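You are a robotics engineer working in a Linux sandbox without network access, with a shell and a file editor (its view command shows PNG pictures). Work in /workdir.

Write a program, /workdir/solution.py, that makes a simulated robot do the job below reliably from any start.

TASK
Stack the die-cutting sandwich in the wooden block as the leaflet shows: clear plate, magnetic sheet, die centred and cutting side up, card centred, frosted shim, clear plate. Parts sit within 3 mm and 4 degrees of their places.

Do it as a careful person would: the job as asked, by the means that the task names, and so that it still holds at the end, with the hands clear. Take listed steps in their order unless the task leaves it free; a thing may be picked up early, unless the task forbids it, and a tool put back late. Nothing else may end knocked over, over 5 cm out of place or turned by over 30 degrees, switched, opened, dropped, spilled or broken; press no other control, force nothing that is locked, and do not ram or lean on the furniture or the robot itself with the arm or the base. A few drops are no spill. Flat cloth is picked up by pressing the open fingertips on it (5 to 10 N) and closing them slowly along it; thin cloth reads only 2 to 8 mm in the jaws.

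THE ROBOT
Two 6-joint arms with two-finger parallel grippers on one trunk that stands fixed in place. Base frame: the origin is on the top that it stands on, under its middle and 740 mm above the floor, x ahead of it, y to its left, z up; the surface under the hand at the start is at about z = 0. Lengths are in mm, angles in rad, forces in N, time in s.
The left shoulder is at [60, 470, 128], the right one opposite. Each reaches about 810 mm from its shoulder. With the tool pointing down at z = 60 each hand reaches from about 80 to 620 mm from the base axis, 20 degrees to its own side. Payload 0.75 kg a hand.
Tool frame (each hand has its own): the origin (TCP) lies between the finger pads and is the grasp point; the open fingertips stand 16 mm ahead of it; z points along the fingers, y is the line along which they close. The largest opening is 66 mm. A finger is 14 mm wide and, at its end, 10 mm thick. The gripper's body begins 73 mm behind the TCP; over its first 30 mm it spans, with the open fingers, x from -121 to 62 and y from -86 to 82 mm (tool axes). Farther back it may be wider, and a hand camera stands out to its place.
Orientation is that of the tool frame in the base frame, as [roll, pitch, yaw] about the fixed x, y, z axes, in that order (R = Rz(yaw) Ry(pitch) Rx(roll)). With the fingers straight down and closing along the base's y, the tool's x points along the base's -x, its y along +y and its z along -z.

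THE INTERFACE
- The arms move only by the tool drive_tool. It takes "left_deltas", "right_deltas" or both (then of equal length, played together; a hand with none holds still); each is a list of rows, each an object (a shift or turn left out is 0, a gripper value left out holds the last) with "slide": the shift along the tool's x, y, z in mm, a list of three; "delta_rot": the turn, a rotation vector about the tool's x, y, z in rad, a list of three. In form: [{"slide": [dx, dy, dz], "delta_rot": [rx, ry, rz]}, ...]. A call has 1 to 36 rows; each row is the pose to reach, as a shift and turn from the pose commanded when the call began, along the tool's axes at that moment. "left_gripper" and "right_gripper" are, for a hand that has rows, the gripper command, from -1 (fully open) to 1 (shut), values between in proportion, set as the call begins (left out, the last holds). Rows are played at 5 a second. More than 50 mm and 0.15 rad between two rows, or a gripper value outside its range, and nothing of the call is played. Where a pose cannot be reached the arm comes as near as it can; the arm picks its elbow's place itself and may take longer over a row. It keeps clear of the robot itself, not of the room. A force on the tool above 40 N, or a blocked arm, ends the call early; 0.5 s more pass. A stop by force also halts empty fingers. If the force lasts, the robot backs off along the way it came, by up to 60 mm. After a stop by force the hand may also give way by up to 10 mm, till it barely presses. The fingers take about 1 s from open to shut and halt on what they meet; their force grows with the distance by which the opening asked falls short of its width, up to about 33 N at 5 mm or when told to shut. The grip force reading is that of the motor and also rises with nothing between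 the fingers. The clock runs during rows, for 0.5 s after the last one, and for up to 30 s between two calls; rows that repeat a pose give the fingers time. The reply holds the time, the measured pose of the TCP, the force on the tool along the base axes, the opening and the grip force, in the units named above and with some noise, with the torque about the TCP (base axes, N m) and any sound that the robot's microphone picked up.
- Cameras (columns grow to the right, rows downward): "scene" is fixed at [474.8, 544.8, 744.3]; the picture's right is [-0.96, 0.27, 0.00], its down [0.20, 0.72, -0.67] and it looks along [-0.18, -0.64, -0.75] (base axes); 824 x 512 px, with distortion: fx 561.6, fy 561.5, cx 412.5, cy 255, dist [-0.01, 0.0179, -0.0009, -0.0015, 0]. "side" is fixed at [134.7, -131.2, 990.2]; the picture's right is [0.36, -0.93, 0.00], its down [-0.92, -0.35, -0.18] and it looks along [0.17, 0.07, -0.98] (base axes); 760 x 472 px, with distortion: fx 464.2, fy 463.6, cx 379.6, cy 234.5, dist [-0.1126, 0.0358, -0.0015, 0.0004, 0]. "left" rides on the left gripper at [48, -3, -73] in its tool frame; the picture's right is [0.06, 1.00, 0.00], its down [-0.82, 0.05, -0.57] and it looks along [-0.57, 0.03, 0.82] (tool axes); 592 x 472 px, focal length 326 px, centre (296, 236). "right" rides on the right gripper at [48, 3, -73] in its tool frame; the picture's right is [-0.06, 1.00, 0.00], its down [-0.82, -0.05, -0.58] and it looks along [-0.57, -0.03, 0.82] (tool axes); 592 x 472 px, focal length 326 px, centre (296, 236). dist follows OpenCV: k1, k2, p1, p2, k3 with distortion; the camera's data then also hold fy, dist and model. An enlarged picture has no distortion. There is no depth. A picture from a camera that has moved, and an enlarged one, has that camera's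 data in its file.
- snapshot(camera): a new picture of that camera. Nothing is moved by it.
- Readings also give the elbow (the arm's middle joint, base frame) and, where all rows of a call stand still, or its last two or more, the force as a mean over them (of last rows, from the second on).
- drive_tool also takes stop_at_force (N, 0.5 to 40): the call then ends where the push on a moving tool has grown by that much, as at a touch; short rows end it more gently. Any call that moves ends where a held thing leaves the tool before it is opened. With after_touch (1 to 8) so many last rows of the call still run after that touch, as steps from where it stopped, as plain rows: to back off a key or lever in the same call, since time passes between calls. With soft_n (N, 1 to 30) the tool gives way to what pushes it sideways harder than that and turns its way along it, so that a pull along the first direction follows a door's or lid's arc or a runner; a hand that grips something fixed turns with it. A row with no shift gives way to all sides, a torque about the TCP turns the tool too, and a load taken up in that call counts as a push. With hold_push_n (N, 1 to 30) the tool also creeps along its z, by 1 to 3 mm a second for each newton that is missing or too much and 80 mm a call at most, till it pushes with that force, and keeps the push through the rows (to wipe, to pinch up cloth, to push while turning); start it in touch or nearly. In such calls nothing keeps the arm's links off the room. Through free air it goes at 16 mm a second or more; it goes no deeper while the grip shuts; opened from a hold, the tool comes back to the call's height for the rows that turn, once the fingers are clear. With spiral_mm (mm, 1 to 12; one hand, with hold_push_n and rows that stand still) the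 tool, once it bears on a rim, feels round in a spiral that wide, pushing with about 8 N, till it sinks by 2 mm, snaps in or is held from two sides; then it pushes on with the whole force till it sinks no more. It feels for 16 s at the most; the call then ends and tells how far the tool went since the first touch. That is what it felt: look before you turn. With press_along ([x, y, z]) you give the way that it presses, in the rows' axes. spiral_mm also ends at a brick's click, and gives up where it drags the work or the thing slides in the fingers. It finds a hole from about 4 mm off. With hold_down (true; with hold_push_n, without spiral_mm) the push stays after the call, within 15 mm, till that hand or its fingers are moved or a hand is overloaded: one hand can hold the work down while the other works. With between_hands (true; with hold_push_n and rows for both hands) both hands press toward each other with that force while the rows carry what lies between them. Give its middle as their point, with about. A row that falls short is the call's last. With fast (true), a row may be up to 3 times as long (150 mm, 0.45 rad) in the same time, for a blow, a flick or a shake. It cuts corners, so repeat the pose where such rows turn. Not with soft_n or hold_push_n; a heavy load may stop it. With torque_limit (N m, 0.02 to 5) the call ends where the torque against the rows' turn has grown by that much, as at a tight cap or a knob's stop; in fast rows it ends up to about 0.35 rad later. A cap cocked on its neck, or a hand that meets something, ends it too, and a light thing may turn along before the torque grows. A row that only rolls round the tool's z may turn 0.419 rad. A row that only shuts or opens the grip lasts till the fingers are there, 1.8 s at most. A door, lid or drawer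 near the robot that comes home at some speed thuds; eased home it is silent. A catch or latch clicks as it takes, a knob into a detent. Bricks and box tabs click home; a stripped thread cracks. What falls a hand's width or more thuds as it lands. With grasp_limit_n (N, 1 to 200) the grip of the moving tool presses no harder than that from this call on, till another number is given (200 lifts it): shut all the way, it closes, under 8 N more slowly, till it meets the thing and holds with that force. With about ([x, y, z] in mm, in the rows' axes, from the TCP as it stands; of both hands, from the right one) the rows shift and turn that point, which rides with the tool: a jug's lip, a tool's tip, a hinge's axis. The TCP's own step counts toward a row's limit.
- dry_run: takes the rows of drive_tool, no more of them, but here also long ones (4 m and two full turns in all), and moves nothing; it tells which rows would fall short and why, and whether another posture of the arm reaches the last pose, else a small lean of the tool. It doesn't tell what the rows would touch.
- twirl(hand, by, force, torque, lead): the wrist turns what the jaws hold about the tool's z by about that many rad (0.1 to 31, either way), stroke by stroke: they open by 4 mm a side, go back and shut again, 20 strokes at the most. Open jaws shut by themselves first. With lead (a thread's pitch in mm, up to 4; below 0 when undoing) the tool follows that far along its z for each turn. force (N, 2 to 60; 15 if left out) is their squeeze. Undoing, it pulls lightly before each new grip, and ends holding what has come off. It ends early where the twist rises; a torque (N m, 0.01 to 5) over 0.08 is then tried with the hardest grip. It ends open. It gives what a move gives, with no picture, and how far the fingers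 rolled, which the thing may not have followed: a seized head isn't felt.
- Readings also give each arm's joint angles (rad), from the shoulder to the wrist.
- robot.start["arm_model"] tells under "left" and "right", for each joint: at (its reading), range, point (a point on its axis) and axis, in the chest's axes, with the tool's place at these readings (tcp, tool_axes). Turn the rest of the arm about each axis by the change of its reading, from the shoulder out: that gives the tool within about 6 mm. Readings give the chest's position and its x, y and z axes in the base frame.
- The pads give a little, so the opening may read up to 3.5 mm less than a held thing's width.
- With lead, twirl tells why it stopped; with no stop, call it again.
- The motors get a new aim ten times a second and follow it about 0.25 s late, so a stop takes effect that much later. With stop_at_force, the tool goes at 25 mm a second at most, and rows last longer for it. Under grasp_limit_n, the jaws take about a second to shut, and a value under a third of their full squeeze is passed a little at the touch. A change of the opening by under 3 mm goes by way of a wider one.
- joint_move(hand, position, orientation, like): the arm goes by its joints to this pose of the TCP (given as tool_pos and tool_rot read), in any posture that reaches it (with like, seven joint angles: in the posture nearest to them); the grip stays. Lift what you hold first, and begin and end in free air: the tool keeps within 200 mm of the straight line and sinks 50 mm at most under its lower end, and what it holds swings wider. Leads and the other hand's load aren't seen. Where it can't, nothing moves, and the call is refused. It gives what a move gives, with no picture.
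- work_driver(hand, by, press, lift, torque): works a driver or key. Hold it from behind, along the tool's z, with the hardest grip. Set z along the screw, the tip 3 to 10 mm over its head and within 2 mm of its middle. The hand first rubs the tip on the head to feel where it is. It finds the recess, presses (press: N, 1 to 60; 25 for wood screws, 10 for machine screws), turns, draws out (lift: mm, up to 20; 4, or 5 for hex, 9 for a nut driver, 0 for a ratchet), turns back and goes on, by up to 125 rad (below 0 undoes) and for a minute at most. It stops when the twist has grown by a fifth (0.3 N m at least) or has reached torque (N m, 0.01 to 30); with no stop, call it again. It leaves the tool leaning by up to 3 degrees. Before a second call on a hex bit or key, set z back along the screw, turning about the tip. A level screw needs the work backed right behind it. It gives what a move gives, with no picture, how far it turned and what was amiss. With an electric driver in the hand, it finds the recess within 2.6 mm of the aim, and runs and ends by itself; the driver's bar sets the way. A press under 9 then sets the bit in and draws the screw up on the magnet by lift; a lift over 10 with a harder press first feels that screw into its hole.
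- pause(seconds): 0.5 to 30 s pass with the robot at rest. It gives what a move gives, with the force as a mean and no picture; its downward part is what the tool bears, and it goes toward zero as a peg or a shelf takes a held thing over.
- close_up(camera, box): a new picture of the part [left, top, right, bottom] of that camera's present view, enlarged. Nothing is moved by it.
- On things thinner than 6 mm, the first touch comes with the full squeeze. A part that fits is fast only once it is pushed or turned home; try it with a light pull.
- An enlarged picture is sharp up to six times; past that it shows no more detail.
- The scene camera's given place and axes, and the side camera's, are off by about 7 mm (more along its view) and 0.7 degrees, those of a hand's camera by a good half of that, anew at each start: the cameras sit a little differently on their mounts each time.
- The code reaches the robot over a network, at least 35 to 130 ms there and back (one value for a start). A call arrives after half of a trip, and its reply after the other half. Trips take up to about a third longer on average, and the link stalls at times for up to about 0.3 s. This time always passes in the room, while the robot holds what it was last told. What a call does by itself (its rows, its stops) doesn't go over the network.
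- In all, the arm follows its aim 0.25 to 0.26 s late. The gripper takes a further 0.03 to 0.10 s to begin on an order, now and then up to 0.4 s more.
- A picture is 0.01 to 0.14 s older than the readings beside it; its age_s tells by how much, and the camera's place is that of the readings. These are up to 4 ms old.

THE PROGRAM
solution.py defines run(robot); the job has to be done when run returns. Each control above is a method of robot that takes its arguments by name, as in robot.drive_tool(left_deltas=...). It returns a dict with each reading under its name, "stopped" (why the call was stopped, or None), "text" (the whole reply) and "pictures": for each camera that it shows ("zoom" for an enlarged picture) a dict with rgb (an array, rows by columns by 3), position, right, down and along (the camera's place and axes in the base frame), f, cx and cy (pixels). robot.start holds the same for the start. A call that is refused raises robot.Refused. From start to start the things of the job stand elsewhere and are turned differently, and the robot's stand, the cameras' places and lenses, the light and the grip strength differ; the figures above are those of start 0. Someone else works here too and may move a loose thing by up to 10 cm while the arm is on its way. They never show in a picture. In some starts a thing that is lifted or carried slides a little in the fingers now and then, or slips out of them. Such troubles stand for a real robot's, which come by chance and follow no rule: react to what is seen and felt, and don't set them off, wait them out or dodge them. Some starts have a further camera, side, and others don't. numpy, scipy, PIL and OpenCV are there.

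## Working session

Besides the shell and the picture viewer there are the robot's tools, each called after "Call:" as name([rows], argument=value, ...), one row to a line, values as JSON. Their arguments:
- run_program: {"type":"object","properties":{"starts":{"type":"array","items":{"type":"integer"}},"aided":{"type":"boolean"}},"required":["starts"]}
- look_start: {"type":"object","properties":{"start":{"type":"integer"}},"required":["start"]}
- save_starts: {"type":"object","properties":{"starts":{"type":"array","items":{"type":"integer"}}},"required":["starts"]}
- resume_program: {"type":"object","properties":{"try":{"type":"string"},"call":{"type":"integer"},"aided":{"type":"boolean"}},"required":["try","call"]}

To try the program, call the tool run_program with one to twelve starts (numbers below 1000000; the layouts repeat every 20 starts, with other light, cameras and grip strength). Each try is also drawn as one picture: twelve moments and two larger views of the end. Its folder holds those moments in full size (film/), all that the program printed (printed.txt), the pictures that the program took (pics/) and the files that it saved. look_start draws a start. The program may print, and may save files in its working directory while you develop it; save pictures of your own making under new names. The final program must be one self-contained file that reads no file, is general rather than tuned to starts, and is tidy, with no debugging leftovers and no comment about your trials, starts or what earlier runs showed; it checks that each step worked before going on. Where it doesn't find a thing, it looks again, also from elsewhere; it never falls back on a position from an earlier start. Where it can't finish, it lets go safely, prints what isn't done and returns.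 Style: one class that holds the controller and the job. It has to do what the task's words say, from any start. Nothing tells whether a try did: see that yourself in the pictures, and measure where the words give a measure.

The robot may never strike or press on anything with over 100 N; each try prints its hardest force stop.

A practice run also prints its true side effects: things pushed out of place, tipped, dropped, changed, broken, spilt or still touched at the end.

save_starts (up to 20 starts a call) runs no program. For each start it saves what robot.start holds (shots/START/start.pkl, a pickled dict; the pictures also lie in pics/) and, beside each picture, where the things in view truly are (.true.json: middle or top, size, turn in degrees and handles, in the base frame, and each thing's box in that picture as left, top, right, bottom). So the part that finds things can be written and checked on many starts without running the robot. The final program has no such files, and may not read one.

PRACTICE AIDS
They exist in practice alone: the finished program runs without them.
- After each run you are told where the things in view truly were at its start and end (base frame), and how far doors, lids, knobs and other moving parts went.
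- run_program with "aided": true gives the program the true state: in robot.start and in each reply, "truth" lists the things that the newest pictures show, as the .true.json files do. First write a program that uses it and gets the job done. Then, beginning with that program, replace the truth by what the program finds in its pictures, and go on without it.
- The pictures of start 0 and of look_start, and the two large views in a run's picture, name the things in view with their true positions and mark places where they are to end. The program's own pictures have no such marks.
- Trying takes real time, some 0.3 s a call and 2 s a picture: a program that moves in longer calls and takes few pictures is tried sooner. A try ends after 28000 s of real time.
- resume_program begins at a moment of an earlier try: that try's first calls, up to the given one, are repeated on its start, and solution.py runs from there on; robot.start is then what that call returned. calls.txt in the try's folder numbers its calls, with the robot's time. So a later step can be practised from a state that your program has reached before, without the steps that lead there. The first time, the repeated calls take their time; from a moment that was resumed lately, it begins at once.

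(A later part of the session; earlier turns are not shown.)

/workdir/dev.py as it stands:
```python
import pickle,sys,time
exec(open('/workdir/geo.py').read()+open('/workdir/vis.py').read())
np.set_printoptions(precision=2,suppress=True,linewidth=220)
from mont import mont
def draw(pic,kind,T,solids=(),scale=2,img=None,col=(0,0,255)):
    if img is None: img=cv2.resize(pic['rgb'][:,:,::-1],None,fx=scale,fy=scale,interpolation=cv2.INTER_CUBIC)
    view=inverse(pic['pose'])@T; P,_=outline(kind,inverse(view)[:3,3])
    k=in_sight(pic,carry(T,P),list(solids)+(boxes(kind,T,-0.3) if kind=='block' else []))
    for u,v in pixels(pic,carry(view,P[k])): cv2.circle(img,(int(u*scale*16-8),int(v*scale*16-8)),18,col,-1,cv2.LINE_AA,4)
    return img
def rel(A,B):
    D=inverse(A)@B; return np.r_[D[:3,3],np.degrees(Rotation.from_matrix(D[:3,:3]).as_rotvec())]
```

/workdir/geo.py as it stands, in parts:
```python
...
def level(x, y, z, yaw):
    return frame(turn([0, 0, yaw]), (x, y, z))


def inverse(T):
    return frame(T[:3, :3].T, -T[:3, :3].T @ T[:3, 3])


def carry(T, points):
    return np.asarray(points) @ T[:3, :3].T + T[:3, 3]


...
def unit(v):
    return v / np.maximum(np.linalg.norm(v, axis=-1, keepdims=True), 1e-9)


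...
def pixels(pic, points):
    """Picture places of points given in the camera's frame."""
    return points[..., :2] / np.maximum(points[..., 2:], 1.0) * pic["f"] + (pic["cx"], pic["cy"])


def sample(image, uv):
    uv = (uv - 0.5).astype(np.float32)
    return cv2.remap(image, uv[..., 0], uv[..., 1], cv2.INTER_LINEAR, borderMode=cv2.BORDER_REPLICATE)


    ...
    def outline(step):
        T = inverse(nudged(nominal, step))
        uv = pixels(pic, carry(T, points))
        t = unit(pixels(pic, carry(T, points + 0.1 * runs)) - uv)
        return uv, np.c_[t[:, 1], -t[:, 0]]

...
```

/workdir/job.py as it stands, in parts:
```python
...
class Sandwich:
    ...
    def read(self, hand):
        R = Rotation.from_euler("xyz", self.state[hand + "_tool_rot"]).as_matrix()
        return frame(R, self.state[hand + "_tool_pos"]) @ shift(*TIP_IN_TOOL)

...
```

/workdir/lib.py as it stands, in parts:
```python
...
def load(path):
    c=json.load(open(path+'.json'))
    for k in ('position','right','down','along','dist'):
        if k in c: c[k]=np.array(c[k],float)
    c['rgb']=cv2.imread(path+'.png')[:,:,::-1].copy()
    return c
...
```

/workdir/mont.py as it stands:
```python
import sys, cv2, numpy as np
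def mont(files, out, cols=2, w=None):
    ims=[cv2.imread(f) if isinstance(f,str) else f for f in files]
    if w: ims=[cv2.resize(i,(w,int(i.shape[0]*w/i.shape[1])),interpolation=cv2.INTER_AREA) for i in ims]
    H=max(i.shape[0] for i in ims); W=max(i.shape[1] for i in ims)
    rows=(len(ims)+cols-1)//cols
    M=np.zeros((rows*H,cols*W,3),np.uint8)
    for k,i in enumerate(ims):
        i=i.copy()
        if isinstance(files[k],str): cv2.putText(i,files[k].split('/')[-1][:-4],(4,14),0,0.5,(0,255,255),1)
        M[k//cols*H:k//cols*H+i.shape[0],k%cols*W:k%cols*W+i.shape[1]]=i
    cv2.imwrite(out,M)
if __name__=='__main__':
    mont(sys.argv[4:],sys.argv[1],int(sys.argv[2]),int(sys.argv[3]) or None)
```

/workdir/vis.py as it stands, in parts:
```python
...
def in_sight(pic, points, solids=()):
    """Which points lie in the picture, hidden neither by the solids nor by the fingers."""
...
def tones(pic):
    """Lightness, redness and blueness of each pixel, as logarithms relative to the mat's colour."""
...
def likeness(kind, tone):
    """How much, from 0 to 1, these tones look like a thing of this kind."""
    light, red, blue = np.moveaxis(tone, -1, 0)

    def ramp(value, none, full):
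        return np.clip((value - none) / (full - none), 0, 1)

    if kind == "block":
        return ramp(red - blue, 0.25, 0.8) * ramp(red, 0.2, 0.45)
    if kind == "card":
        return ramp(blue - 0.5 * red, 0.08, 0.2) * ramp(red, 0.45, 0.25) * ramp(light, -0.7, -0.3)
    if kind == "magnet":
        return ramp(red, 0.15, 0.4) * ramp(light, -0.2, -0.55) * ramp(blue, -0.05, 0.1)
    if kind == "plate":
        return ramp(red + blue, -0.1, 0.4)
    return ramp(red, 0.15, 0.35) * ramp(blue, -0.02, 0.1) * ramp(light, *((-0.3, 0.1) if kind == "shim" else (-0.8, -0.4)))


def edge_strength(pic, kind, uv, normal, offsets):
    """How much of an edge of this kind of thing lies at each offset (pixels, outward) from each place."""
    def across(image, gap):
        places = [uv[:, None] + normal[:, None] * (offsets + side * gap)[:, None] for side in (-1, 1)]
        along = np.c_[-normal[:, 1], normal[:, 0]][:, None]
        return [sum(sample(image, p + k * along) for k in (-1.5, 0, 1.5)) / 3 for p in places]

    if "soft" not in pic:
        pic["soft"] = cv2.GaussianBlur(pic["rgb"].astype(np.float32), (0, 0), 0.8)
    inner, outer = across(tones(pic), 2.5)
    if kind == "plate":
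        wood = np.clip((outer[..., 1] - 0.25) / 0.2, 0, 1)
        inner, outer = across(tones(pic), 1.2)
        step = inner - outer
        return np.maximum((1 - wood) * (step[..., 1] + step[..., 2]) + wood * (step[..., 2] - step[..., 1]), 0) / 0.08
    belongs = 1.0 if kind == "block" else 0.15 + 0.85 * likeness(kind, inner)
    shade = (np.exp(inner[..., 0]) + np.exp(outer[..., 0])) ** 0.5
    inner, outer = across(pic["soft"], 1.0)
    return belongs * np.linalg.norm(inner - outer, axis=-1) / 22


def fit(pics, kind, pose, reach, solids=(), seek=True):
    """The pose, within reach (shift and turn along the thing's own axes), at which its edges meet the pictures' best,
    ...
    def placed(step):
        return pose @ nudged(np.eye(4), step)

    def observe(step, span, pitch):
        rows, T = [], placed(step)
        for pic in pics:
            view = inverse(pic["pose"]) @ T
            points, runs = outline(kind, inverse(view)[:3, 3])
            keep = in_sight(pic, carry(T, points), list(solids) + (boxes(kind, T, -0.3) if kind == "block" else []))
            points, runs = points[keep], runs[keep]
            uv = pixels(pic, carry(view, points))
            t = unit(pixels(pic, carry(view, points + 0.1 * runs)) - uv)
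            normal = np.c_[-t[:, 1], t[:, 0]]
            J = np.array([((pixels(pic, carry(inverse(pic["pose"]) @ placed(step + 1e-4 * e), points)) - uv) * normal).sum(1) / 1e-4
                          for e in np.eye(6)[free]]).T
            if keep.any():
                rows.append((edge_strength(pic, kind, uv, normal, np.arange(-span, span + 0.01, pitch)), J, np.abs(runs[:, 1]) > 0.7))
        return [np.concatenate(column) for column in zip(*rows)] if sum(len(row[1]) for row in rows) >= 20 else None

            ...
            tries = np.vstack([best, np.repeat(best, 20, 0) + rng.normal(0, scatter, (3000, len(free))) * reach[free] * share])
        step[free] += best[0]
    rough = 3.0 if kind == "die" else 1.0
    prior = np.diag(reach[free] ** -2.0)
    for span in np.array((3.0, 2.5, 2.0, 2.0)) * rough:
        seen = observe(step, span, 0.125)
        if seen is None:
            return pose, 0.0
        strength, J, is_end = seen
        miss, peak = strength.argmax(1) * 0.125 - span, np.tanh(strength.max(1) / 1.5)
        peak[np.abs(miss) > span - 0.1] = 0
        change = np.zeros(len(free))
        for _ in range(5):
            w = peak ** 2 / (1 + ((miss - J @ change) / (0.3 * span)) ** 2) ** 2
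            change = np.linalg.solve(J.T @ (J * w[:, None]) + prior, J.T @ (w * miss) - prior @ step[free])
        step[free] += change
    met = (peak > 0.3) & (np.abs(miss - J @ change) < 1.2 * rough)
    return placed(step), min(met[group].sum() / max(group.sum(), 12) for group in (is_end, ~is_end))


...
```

View /workdir/tmp/j1.png

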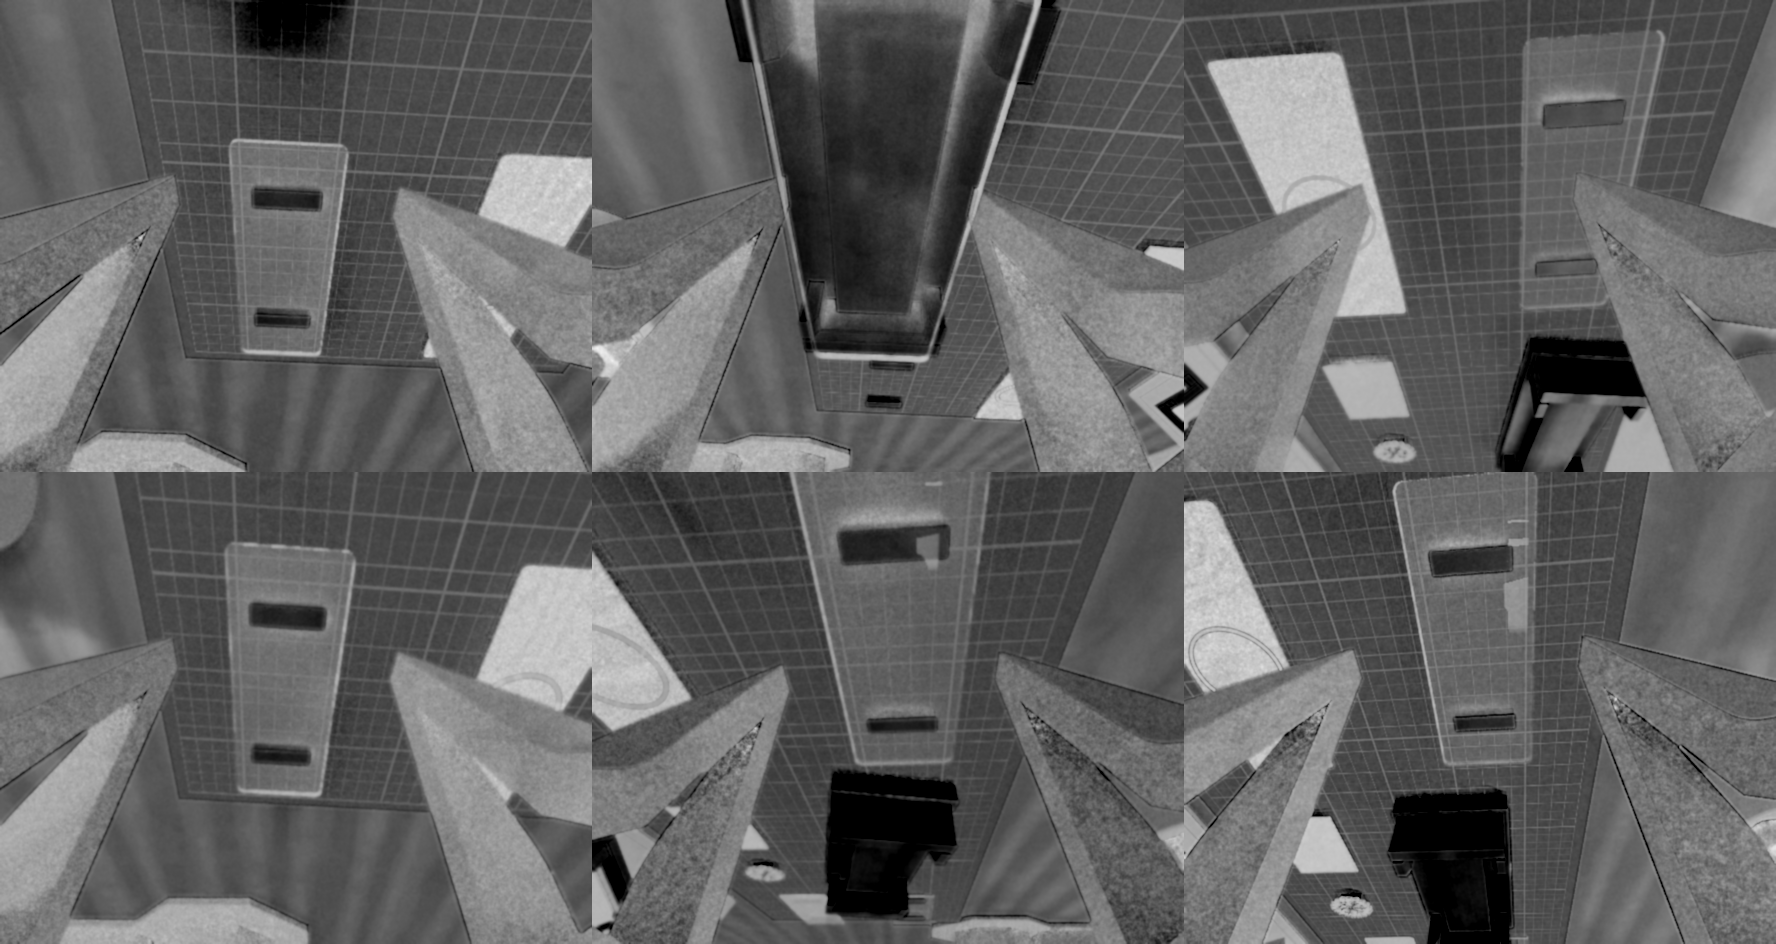

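```bash
cd /workdir && python - <<'P'
s=open('vis.py').read()
i=s.index('    if kind == "plate":\n        wood'); j=s.index('    belongs = 1.0')
s=s[:i]+'''    if kind == "plate":
        sharp, *wide = (np.subtract(*across(tones(pic), gap))[..., 2] for gap in (1.2, 2.5, 4.0, 5.5))
        return np.maximum(sharp, 0) * np.clip(0.1 + np.mean(wide, axis=0) / 0.06, 0.1, 1) / 0.04
'''+s[j:]
s=s.replace('''    inner, outer = across(tones(pic), 2.5)
    if kind == "plate":''','''    if kind == "plate":''').replace('''    belongs = 1.0''','''    inner, outer = across(tones(pic), 2.5)
    belongs = 1.0''').replace("    shade = (np.exp(inner[..., 0]) + np.exp(outer[..., 0])) ** 0.5\n","")
s=s.replace("np.abs(runs[:, 1]) > 0.7))","np.rint(runs[:, 0])))").replace("strength, J, is_end = seen","strength, J, side = seen")
s=s.replace("    return placed(step), min(met[group].sum() / max(group.sum(), 12) for group in (is_end, ~is_end))",
"    groups = (side == 0, side != 0) if kind == \"block\" else (side == 0, side > 0, side < 0)\n    return placed(step), min(met[group].sum() / max(group.sum(), 10) for group in groups)")
open('vis.py','w').write(s)
P
cat > t11.py <<'P'
from dev import *
for r in sys.argv[1:]:
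    L=pickle.load(open(f'runs/{r}/log.pkl','rb')); print(r)
    for j,e in enumerate(L):
        tip=e['tip'][:3,3]
        for y in (-210,210):
            if abs(tip[0]+75)<25 and abs(tip[1]-y)<70:
                P=level(-75,y,8,np.pi/2)
                for pics in [e['pics'][:1]]+([e['pics']] if len(e['pics'])>1 else []):
                    F,q=fit(pics,'plate',P@level(3,-2,0,.02),(12,12,0,0,0,.1)); print('  ',j,e['who'],len(pics),tip,rel(P,F)[[0,1,5]],round(q,2))
P
python t11.py 014_start10 016_start6 016_start18 020_start10 020_start1 020_start7
```

```text
014_start10
   1 run locate 1 [ -70.09 -249.47   74.04] [-0.12 -0.82 -0.1 ] 0.06
   2 run pick 1 [ -74.2  -240.62   35.51] [-0.31 -0.56 -0.13] 0.04
   3 run pick 1 [ -75.56 -239.52   19.82] [-0.31 -0.49 -0.11] 0.11
   4 run pick 1 [ -75.95 -240.84    5.38] [-0.28  0.49 -0.73] 0.61
   4 run pick 2 [ -75.95 -240.84    5.38] [-0.13  0.56 -0.42] 0.89
   47 run locate 1 [-75.78 249.13  72.31] [ 0.34 -0.63  0.09] 0.31
   48 run pick 1 [-74.15 214.15  34.54] [-0.06 -0.38  0.06] 0.71
   49 run pick 1 [-75.1  211.    22.23] [-0.14 -0.3   0.01] 0.88
   50 run pick 1 [-75.59 209.86   6.83] [-0.    0.52 -0.11] 0.94
   50 run pick 2 [-75.59 209.86   6.83] [ 0.09  0.52 -0.13] 1.0
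016_start6
   1 run locate 1 [ -77.03 -252.41   73.46] [-0.09 -0.74 -0.1 ] 0.29
   2 run pick 1 [ -72.61 -229.19   42.09] [ 0.3  -0.55 -0.12] 0.07
   3 run pick 1 [ -75.15 -229.     18.69] [ 0.13 -0.43 -0.09] 0.43
   4 run pick 1 [ -75.2  -231.87    5.12] [ 1.99 -0.1  -0.44] 0.63
   4 run pick 2 [ -75.2  -231.87    5.12] [ 0.7  -0.03 -0.15] 0.72
   47 run locate 1 [-76.09 259.54  72.08] [ 0.39 -0.64  0.07] 0.33
   48 run pick 1 [-75.04 212.85  34.68] [-0.   -0.36  0.02] 0.67
   49 run pick 1 [-74.66 210.95  21.62] [-0.01 -0.26  0.01] 0.95
   50 run pick 1 [-75.72 212.01   7.67] [-0.04  0.67 -0.2 ] 0.97
   50 run pick 2 [-75.72 212.01   7.67] [ 0.05  0.72 -0.21] 0.98
016_start18
   1 run locate 1 [ -75.16 -240.86   75.13] [-0.12 -0.52 -0.12] 0.35
   2 run pick 1 [ -71.96 -227.64   38.48] [-0.21 -0.34 -0.12] 0.67
   3 run pick 1 [ -73.88 -229.35   20.52] [-0.23 -0.29 -0.08] 0.84
   4 run pick 1 [ -75.45 -232.2     5.24] [-1.5   0.31  0.06] 0.85
   4 run pick 2 [ -75.45 -232.2     5.24] [-1.38  0.42  0.14] 0.98
   47 run locate 1 [-75.69 247.76  72.53] [ 0.32 -0.57  0.09] 0.17
   48 run pick 1 [-76.37 212.7   34.5 ] [-0.03 -0.33  0.06] 0.81
   49 run pick 1 [-74.05 209.96  22.46] [-0.01 -0.26  0.03] 0.98
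   50 run pick 1 [-76.42 211.7    7.59] [1.23 1.52 0.24] 0.71
   50 run pick 2 [-76.42 211.7    7.59] [1.37 1.55 0.15] 0.78
020_start10
   2 run pick 1 [ -72.58 -185.2    37.96] [-0.05  0.06 -0.14] 0.44
   3 run pick 1 [ -75.13 -188.28   20.25] [ 0.04 -0.35  0.07] 0.96
   4 run pick 1 [ -75.72 -188.31    8.4 ] [-4.69 -0.74  0.58] 0.0
   4 run pick 2 [ -75.72 -188.31    8.4 ] [-5.48 -0.68  0.51] 0.0
020_start1
   1 run locate 1 [ -73.21 -157.18   72.94] [ 0.58  0.31 -0.09] 0.0
   2 run pick 1 [ -74.15 -183.81   25.32] [-0.37  0.04 -0.05] 0.23
   3 run pick 1 [ -74.23 -189.16   16.83] [ 0.24 -0.27  0.22] 0.91
   4 run pick 1 [ -75.89 -189.69    5.64] [-0.26  0.9   0.42] 0.29
   4 run pick 2 [ -75.89 -189.69    5.64] [-1.03  0.73  0.42] 0.79
   51 run locate 1 [-75.06 249.03  64.6 ] [ 0.4  -0.79  0.14] 0.08
   52 run pick 1 [-80.95 217.09  31.37] [-0.08 -0.22  0.24] 0.69
   53 run pick 1 [-74.58 211.22  22.19] [-0.09 -0.17  0.26] 0.66
   54 run pick 1 [-76.1  210.49   7.13] [ 0.48  0.93 -0.17] 0.81
   54 run pick 2 [-76.1  210.49   7.13] [ 0.59  0.98 -0.2 ] 0.96
020_start7
   2 run locate 1 [ -72.5  -248.17   67.48] [ 4.7   3.77 -0.17] 0.0
   3 run pick 1 [ -81.1  -217.92   36.62] [ 0.46  5.41 -0.18] 0.0
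   4 run pick 1 [ -79.69 -215.76   19.77] [-0.57  5.91 -0.17] 0.0
   5 run run 1 [ -81.06 -224.75   44.71] [ 1.65  5.17 -0.18] 0.0
   6 run locate 1 [ -81.52 -249.57   65.41] [4.33 3.3  1.24] 0.03
   7 run pick 1 [ -83.77 -221.15   31.35] [ 1.91  5.63 -0.16] 0.0
   8 run pick 1 [ -79.62 -213.91   19.46] [ 0.47  5.8  -0.17] 0.0
   9 run run 1 [ -80.15 -223.9    45.47] [ 3.01  4.99 -0.16] 0.0
   10 run locate 1 [ -80.3  -248.67   68.14] [ 4.7   4.37 -0.16] 0.0
   11 run pick 1 [ -82.5  -223.02   32.16] [ 1.84  5.45 -0.16] 0.0
   12 run pick 1 [ -79.8  -215.     18.21] [ 0.64  5.86 -0.15] 0.0
   13 run run 1 [ -80.49 -223.82   45.3 ] [ 2.99  5.   -0.16] 0.0
```

```bash
cd /workdir && cat > t12.py <<'P'
from dev import *
ims=[]
for r,j,y,k in (('014_start10',1,-210,0),('014_start10',3,-210,0),('020_start10',4,-210,0),('020_start10',4,-210,1),('020_start1',1,-210,0),('020_start1',51,210,0)):
    L=pickle.load(open(f'runs/{r}/log.pkl','rb')); p=L[j]['pics'][k]; P=level(-75,y,8,np.pi/2)
    view=inverse(p['pose'])@P; pts,runs=outline('plate',inverse(view)[:3,3]); keep=in_sight(p,carry(P,pts)); pts,runs=pts[keep],runs[keep]
    uv=pixels(p,carry(view,pts)); t=unit(pixels(p,carry(view,pts+.1*runs))-uv); n=np.c_[-t[:,1],t[:,0]]
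    o=np.arange(-8,8.1,1); prof=sample(tones(p),uv[:,None]+n[:,None]*o[:,None])
    print(r,j,k)
    for nm,g in (('x+',runs[:,0]>.5),('x-',runs[:,0]<-.5),('y+',runs[:,1]>.5),('y-',runs[:,1]<-.5)):
        if g.sum(): print('  ',nm,g.sum(),'blue',(100*prof[g,:,2].mean(0)).round().astype(int),'red',(100*prof[g,:,1].mean(0)).round().astype(int)[4:13],'l',(100*prof[g,:,0].mean(0)).round().astype(int)[4:13])
P
python t12.py
```

```text
014_start10 1 0
   x+ 48 blue [ 8  7  6  6  6  7 11 14 14 10  4 -1 -3 -3 -3 -2 -2] red [10 12 16 21 21 15  4 -3 -5] l [-18 -18 -12  -2   2  -7 -18 -22 -22]
   x- 48 blue [ 6  5  4  4  4  5  6  5  3  1 -1 -1 -2 -2 -1 -1  0] red [ 5  7  9  8  5  0 -3 -5 -5] l [2 2 1 0 2 4 6 7 7]
   y+ 30 blue [ 4  4  4  5  6  8  8  7  5  3  2  2  1 -1 -1 -1 -1] red [ 9 13 16 15 11  7  5  3  1] l [  2  -9 -21 -21  -9   3  12  15  12]
   y- 30 blue [ 5  5  5  5  5  6  6  5  2 -1 -2 -3 -3 -3 -3 -3 -3] red [ 9 10 10  8  4 -2 -5 -7 -7] l [-23 -23 -23 -23 -25 -28 -29 -29 -29]
014_start10 3 0
   x+ 48 blue [ 3  3  4  5  7 12 16 17 15  9  2 -2 -3 -3 -3 -3 -3] red [11 17 23 25 22 13  2 -5 -7] l [ 0 10 22 27 22  9 -2 -5 -5]
   x- 47 blue [ 2  2  2  2  4  5  5  4  2 -1 -3 -3 -3 -3 -3 -2 -2] red [ 5  8  9  7  2 -3 -6 -7 -8] l [14 12 10 11 14 18 20 20 21]
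   y+ 30 blue [ 2  2  4  6  7  9  9  7  3  1 -1 -2 -2 -2 -2 -2 -2] red [18 23 24 19 12  4  0 -3 -3] l [ -6 -17 -18 -11   1  12  17  18  18]
020_start10 4 0
   x+ 42 blue [ 5  5  7  8 10 11 13 14 14 11  5 -1 -3 -3 -3 -3 -3] red [17 18 21 23 23 18  9 -1 -6] l [ -6  -1   5  11  13   7  -5 -14 -15]
   x- 42 blue [3 3 3 3 3 3 4 5 6 7 7 6 5 4 3 2 1] red [ 3  4  5  7 10 12 12 10  7] l [ 6  6  5  4  3  4  7 11 14]
   y- 30 blue [ 5  6  5  4  4  4  6 12 17 20 20 18 14  8  5  2  0] red [ 7  8 10 18 25 29 30 33 39] l [-12 -11  -8   6  24  30  28  26  27]
020_start10 4 1
   x+ 21 blue [ 4  4  4  4  5  7  9 12 14 15 15 15 14 12  7  1 -4] red [12 15 18 22 25 27 28 28 27] l [-46 -41 -36 -30 -24 -21 -20 -20 -21]
   x- 19 blue [ 2  2  1  1  2  2  4  6  9 11 12 11 10  9  6  3  1] red [ 0  1  5 10 15 19 21 21 19] l [ -6  -7  -7  -8 -10 -11 -12 -12 -12]
   y- 30 blue [ 2  2  2  2  2  3  8 14 19 20 20 20 20 20 20 20 20] red [ 4  6 12 21 27 29 29 29 29] l [-30 -30 -23  -1  14  12   5   3   3]
020_start1 1 0
   x+ 48 blue [ 9  9  8  8  8 10 13 15 15 11  4 -1 -3 -3 -3 -3 -2] red [16 17 21 25 24 17  6 -1 -4] l [-29 -28 -22 -13 -12 -21 -33 -37 -38]
   x- 48 blue [ 7  6  6  5  6  7  8  7  5  2  0 -1 -2 -2 -1 -1  0] red [ 9 11 14 13  9  4 -1 -4 -4] l [-4 -5 -5 -5 -6 -6 -6 -6 -6]
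   y+ 30 blue [ 7  7  6  6  7  8 10 13 13 10  4  0 -2 -2 -2 -2 -2] red [12 14 18 22 22 16  6 -1 -4] l [-13 -11  -4   5   8   0 -10 -15 -15]
   y- 30 blue [ 7  7  8 12 16 20 20 18 13  8  4  1 -1 -2 -3 -3 -4] red [25 30 31 28 21 14  8  1 -4] l [-1  6  8  5  2  2  2 -3 -7]
020_start1 51 0
   x+ 48 blue [ 8  7  7  7  7  9 13 16 16 11  4 -1 -2 -3 -3 -2 -2] red [14 17 21 25 24 17  6 -2 -5] l [-23 -20 -12  -2   0 -10 -22 -26 -25]
   x- 48 blue [ 6  5  4  4  4  5  5  5  3  1 -1 -2 -2 -2 -2 -1  0] red [ 6  8  9  9  6  1 -2 -4 -5] l [12 11 10  9 10 12 13 14 14]
   y+ 30 blue [ 7  7  7  7  7  7  8  9  8  5  1 -2 -3 -3 -3 -3 -3] red [14 15 17 19 18 12  3 -3 -5] l [-23 -21 -18 -12 -10 -15 -22 -24 -24]
   y- 30 blue [ 4  4  5  8 13 16 17 13  8  4  1 -1 -2 -2 -2 -2 -2] red [18 23 23 19 12  5  0 -3 -4] l [13 11  7  7 11 17 20 21 20]
```

```bash
cd /workdir && python - <<'P'
s=open('vis.py').read()
s=s.replace('''        sharp, *wide = (np.subtract(*across(tones(pic), gap))[..., 2] for gap in (1.2, 2.5, 4.0, 5.5))
        return np.maximum(sharp, 0) * np.clip(0.1 + np.mean(wide, axis=0) / 0.06, 0.1, 1) / 0.04
''','''        offsets = offsets + 1.0
        sharp, *wide = (np.subtract(*across(tones(pic), gap))[..., 2] for gap in (1.5, 3.0, 4.5, 6.0))
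        return np.maximum(sharp, 0) * np.clip(0.1 + np.mean(wide, axis=0) / 0.06, 0.1, 1) / 0.04
''')
s=s.replace("np.abs(miss - J @ change) < 1.2 * rough","np.abs(miss - J @ change) < (1.6 if kind == \"plate\" else 1.2 * rough)")
open('vis.py','w').write(s)
P
python t11.py 014_start10 016_start6 016_start18 020_start10 020_start1 020_start7 | cut -c1-100 | awk '{$1=$1};1' | head -60
```

```text
014_start10
1 run locate 1 [ -70.09 -249.47 74.04] [ 0.18 -0.31 -0.03] 0.98
2 run pick 1 [ -74.2 -240.62 35.51] [-1.23 -0.17 -0.01] 0.96
3 run pick 1 [ -75.56 -239.52 19.82] [-1.38 -0.14 0.03] 0.96
4 run pick 1 [ -75.95 -240.84 5.38] [-1.24 0.69 -0.39] 0.95
4 run pick 2 [ -75.95 -240.84 5.38] [-0.53 0.7 -0.4 ] 0.65
47 run locate 1 [-75.78 249.13 72.31] [ 0.11 -0.18 0.02] 1.0
48 run pick 1 [-74.15 214.15 34.54] [ 0.74 -0.12 -0.04] 1.0
49 run pick 1 [-75.1 211. 22.23] [ 0.62 -0.16 -0.24] 0.98
50 run pick 1 [-75.59 209.86 6.83] [ 0.71 0.58 -0.38] 1.0
50 run pick 2 [-75.59 209.86 6.83] [ 0.38 0.68 -0.14] 0.7
016_start6
1 run locate 1 [ -77.03 -252.41 73.46] [ 0.17 -0.24 -0.03] 0.88
2 run pick 1 [ -72.61 -229.19 42.09] [-0.75 -0.17 0.02] 0.98
3 run pick 1 [ -75.15 -229. 18.69] [-1.06 -0.12 0.04] 0.97
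4 run pick 1 [ -75.2 -231.87 5.12] [ 0.67 0.07 -0.1 ] 0.97
4 run pick 2 [ -75.2 -231.87 5.12] [ 0.33 0.08 -0.14] 0.81
47 run locate 1 [-76.09 259.54 72.08] [ 0.17 -0.18 0.01] 0.98
48 run pick 1 [-75.04 212.85 34.68] [ 0.75 -0.11 -0.1 ] 1.0
49 run pick 1 [-74.66 210.95 21.62] [ 0.74 -0.03 -0.12] 1.0
50 run pick 1 [-75.72 212.01 7.67] [ 0.66 0.78 -0.44] 0.97
50 run pick 2 [-75.72 212.01 7.67] [ 0.31 0.61 -0.21] 0.77
016_start18
1 run locate 1 [ -75.16 -240.86 75.13] [ 0.02 -0.1 -0.01] 0.98
2 run pick 1 [ -71.96 -227.64 38.48] [-1.06 -0.02 -0.02] 1.0
3 run pick 1 [ -73.88 -229.35 20.52] [-1.15 -0.13 0.21] 0.98
4 run pick 1 [ -75.45 -232.2 5.24] [-2.43 0.61 0.15] 1.0
4 run pick 2 [ -75.45 -232.2 5.24] [-1.67 0.44 -0.01] 0.92
47 run locate 1 [-75.69 247.76 72.53] [ 0.09 -0.17 0.02] 1.0
48 run pick 1 [-76.37 212.7 34.5 ] [ 0.8 -0.03 0.01] 1.0
49 run pick 1 [-74.05 209.96 22.46] [ 0.68 -0.2 -0.25] 1.0
50 run pick 1 [-76.42 211.7 7.59] [ 1.98 1.57 -0.03] 1.0
50 run pick 2 [-76.42 211.7 7.59] [1.65 1.45 0.14] 0.86
020_start10
2 run pick 1 [ -72.58 -185.2 37.96] [ 0.97 -0.15 -0.07] 1.0
3 run pick 1 [ -75.13 -188.28 20.25] [ 1.28 -0.14 -0.18] 1.0
4 run pick 1 [ -75.72 -188.31 8.4 ] [-3.73 -0.34 0.45] 0.0
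4 run pick 2 [ -75.72 -188.31 8.4 ] [-5.08 -0.47 0.54] 0.02
020_start1
1 run locate 1 [ -73.21 -157.18 72.94] [ 0.28 -0.3 0.01] 1.0
2 run pick 1 [ -74.15 -183.81 25.32] [ 0.62 -0.2 -0.02] 1.0
3 run pick 1 [ -74.23 -189.16 16.83] [ 1.46 -0.21 -0.04] 1.0
4 run pick 1 [ -75.89 -189.69 5.64] [0.72 0.68 0.46] 1.0
4 run pick 2 [ -75.89 -189.69 5.64] [-0.7 0.69 0.5 ] 0.88
51 run locate 1 [-75.06 249.03 64.6 ] [ 0.13 -0.29 0.04] 0.96
52 run pick 1 [-80.95 217.09 31.37] [ 0.7 -0.15 -0.07] 0.95
53 run pick 1 [-74.58 211.22 22.19] [ 0.6 -0.2 -0.07] 0.97
54 run pick 1 [-76.1 210.49 7.13] [ 1.14 1.12 -0.3 ] 0.97
54 run pick 2 [-76.1 210.49 7.13] [ 0.85 0.99 -0.01] 0.69
020_start7
2 run locate 1 [ -72.5 -248.17 67.48] [ 2.68 4.13 -0.1 ] 0.0
3 run pick 1 [ -81.1 -217.92 36.62] [-0.6 5.69 -0.11] 0.0
4 run pick 1 [ -79.69 -215.76 19.77] [-1.12 6.17 -0.1 ] 0.0
5 run run 1 [ -81.06 -224.75 44.71] [ 1.05 5.48 -0.11] 0.0
6 run locate 1 [ -81.52 -249.57 65.41] [2.37 3.35 1.54] 0.08
7 run pick 1 [ -83.77 -221.15 31.35] [ 1.32 5.9 -0.09] 0.0
8 run pick 1 [ -79.62 -213.91 19.46] [ 0.1 6.06 -0.1 ] 0.0
9 run run 1 [ -80.15 -223.9 45.47] [ 2.37 5.3 -0.1 ] 0.0
10 run locate 1 [ -80.3 -248.67 68.14] [2.99 2.47 1.98] 0.1
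11 run pick 1 [ -82.5 -223.02 32.16] [ 1.27 5.73 -0.09] 0.0
```

```bash
cd /workdir && cat > t13.py <<'P'
from dev import *
import dev
# peak offsets of the plate's edges in px and mm, for looks where the plate lies untouched on its risers (or just gripped: sum of both sides)
for r in ('014_start10','016_start6','016_start18','020_start1'):
    L=pickle.load(open(f'runs/{r}/log.pkl','rb'))
    for j,e in enumerate(L):
        tip=e['tip'][:3,3]
        for y in (-210,210):
            if abs(tip[0]+75)<25 and abs(tip[1]-y)<70:
                P=level(-75,y,8,np.pi/2)
                for k,p in enumerate(e['pics']):
                    view=inverse(p['pose'])@P; pts,runs=outline('plate',inverse(view)[:3,3]); keep=in_sight(p,carry(P,pts)); pts,runs=pts[keep],runs[keep]
                    uv=pixels(p,carry(view,pts)); t=unit(pixels(p,carry(view,pts+.1*runs))-uv); n=np.c_[-t[:,1],t[:,0]]
                    ppm=np.abs(((pixels(p,carry(view,pts+np.cross(runs,(0,0,1))))-uv)*n).sum(1))
                    o=np.arange(-12,12.1,.1); S=edge_strength(p,'plate',uv,n,o-1)
                    out=[]
                    for g in (runs[:,0]>.5,runs[:,0]<-.5,runs[:,1]>.5,runs[:,1]<-.5):
                        out.append((o[S[g].mean(0).argmax()],ppm[g].mean()) if g.sum()>5 else (np.nan,np.nan))
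                    out=np.array(out); print(r[-7:],j,k,'z%3.0f'%tip[2],'px',out[:,0],'px/mm',out[:,1],'width+ %.1f px %.2f mm'%(out[:2,0].sum(),(out[:2,0]/out[:2,1]).sum()))
P
python t13.py
```

```text
start10 1 0 z 74 px [1.6 0.4 0.2 0.4] px/mm [1.87 1.91 1.07 2.9 ] width+ 2.0 px 1.06 mm
start10 2 0 z 36 px [ 1.3  0.3 -0.1  nan] px/mm [2.35 2.44 0.96  nan] width+ 1.6 px 0.68 mm
start10 3 0 z 20 px [ 1.3  0.2 -0.3  nan] px/mm [2.58 2.66 0.92  nan] width+ 1.5 px 0.58 mm
start10 4 0 z  5 px [-0.4  2.7 -0.2  nan] px/mm [2.72 2.84 0.87  nan] width+ 2.3 px 0.80 mm
start10 4 1 z  5 px [-2.   1.8 -0.2  nan] px/mm [6.42 6.61 2.59  nan] width+ -0.2 px -0.04 mm
start10 47 0 z 72 px [ 1.3  0.3  1.2 -0. ] px/mm [1.89 1.97 2.95 1.04] width+ 1.6 px 0.84 mm
start10 48 0 z 35 px [ 1.1 -0.   nan  0.1] px/mm [2.59 2.68  nan 1.36] width+ 1.1 px 0.42 mm
start10 49 0 z 22 px [ 1.  -0.1  nan  0.2] px/mm [2.85 2.94  nan 1.41] width+ 0.9 px 0.32 mm
start10 50 0 z  7 px [-1.4  2.3  nan  0.1] px/mm [3.21 3.28  nan 1.44] width+ 0.9 px 0.26 mm
start10 50 1 z  7 px [-5.1  4.7  nan -0.4] px/mm [7.66 7.94  nan 4.29] width+ -0.4 px -0.07 mm
_start6 1 0 z 73 px [1.4 0.3 0.6 0.4] px/mm [1.82 1.89 1.01 2.72] width+ 1.7 px 0.93 mm
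_start6 2 0 z 42 px [1.3 0.3 0.3 nan] px/mm [2.34 2.43 0.98  nan] width+ 1.6 px 0.68 mm
_start6 3 0 z 19 px [ 1.2 -0.   0.2  nan] px/mm [2.73 2.82 0.93  nan] width+ 1.2 px 0.44 mm
_start6 4 0 z  5 px [0.5 1.1 1.7 nan] px/mm [2.89 2.98 0.87  nan] width+ 1.6 px 0.54 mm
_start6 4 1 z  5 px [ 1.  -0.5  2.5  nan] px/mm [6.71 6.78 2.62  nan] width+ 0.5 px 0.08 mm
_start6 47 0 z 72 px [ 1.3  0.3  1.4 -0. ] px/mm [1.86 1.91 2.78 1.01] width+ 1.6 px 0.85 mm
_start6 48 0 z 35 px [ 1.   0.1  nan -0. ] px/mm [2.61 2.7   nan 1.39] width+ 1.1 px 0.42 mm
_start6 49 0 z 22 px [ 1. -0. nan -0.] px/mm [2.88 3.    nan 1.43] width+ 1.0 px 0.35 mm
_start6 50 0 z  8 px [-2.   3.1  nan  0.1] px/mm [3.2  3.27  nan 1.44] width+ 1.1 px 0.32 mm
_start6 50 1 z  8 px [-7.   7.2  nan -0.2] px/mm [7.74 7.95  nan 4.31] width+ 0.2 px 0.00 mm
start18 1 0 z 75 px [1.1 0.4 0.1 0.7] px/mm [1.93 2.02 1.12 3.23] width+ 1.5 px 0.77 mm
start18 2 0 z 38 px [ 0.9  0.2 -0.1  nan] px/mm [2.43 2.57 1.04  nan] width+ 1.1 px 0.45 mm
start18 3 0 z 21 px [ 0.9  0.1 -0.1  nan] px/mm [2.72 2.85 0.99  nan] width+ 1.0 px 0.37 mm
start18 4 0 z  5 px [-0.9  2.1 -1.3  nan] px/mm [2.92 3.11 0.93  nan] width+ 1.2 px 0.37 mm
start18 4 1 z  5 px [-3.3  4.  -3.6  nan] px/mm [6.72 7.14 2.77  nan] width+ 0.7 px 0.07 mm
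start18 47 0 z 73 px [ 1.2  0.4  1.1 -0. ] px/mm [1.86 1.9  2.84 1.02] width+ 1.6 px 0.85 mm
start18 48 0 z 35 px [ 1.   0.1  nan -0. ] px/mm [2.55 2.6   nan 1.31] width+ 1.1 px 0.43 mm
start18 49 0 z 22 px [ 0.9 -0.1  nan  0.1] px/mm [2.78 2.83  nan 1.37] width+ 0.8 px 0.29 mm
start18 50 0 z  8 px [-3.7  5.   nan -1.7] px/mm [3.08 3.11  nan 1.38] width+ 1.3 px 0.40 mm
start18 50 1 z  8 px [-10.2  10.9   nan  -5.8] px/mm [7.36 7.48  nan 4.13] width+ 0.7 px 0.07 mm
_start1 1 0 z 73 px [1.6 0.6 1.6 0.3] px/mm [1.82 1.84 2.57 1.01] width+ 2.2 px 1.20 mm
_start1 2 0 z 25 px [1.3 0.2 nan 0.3] px/mm [2.6  2.67  nan 0.99] width+ 1.5 px 0.58 mm
_start1 3 0 z 17 px [ 1.3  0.1  nan -0.4] px/mm [2.79 2.87  nan 0.94] width+ 1.4 px 0.50 mm
_start1 4 0 z  6 px [-0.6  2.2  nan  0.4] px/mm [2.95 3.04  nan 0.91] width+ 1.6 px 0.52 mm
_start1 4 1 z  6 px [-1.4  3.1  nan  2.9] px/mm [6.78 6.97  nan 2.74] width+ 1.7 px 0.24 mm
_start1 51 0 z 65 px [ 1.6  0.4  1.4 -0.1] px/mm [1.97 2.03 3.1  1.06] width+ 2.0 px 1.01 mm
_start1 52 0 z 31 px [1.3 0.3 nan 0.1] px/mm [2.63 2.69  nan 1.36] width+ 1.6 px 0.61 mm
_start1 53 0 z 22 px [1.3 0.1 nan 0.1] px/mm [2.83 2.91  nan 1.4 ] width+ 1.4 px 0.49 mm
_start1 54 0 z  7 px [-2.8  4.3  nan -0.7] px/mm [3.14 3.25  nan 1.43] width+ 1.5 px 0.43 mm
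_start1 54 1 z  7 px [-9.   8.9  nan -2.5] px/mm [7.58 7.86  nan 4.27] width+ -0.1 px -0.06 mm
```

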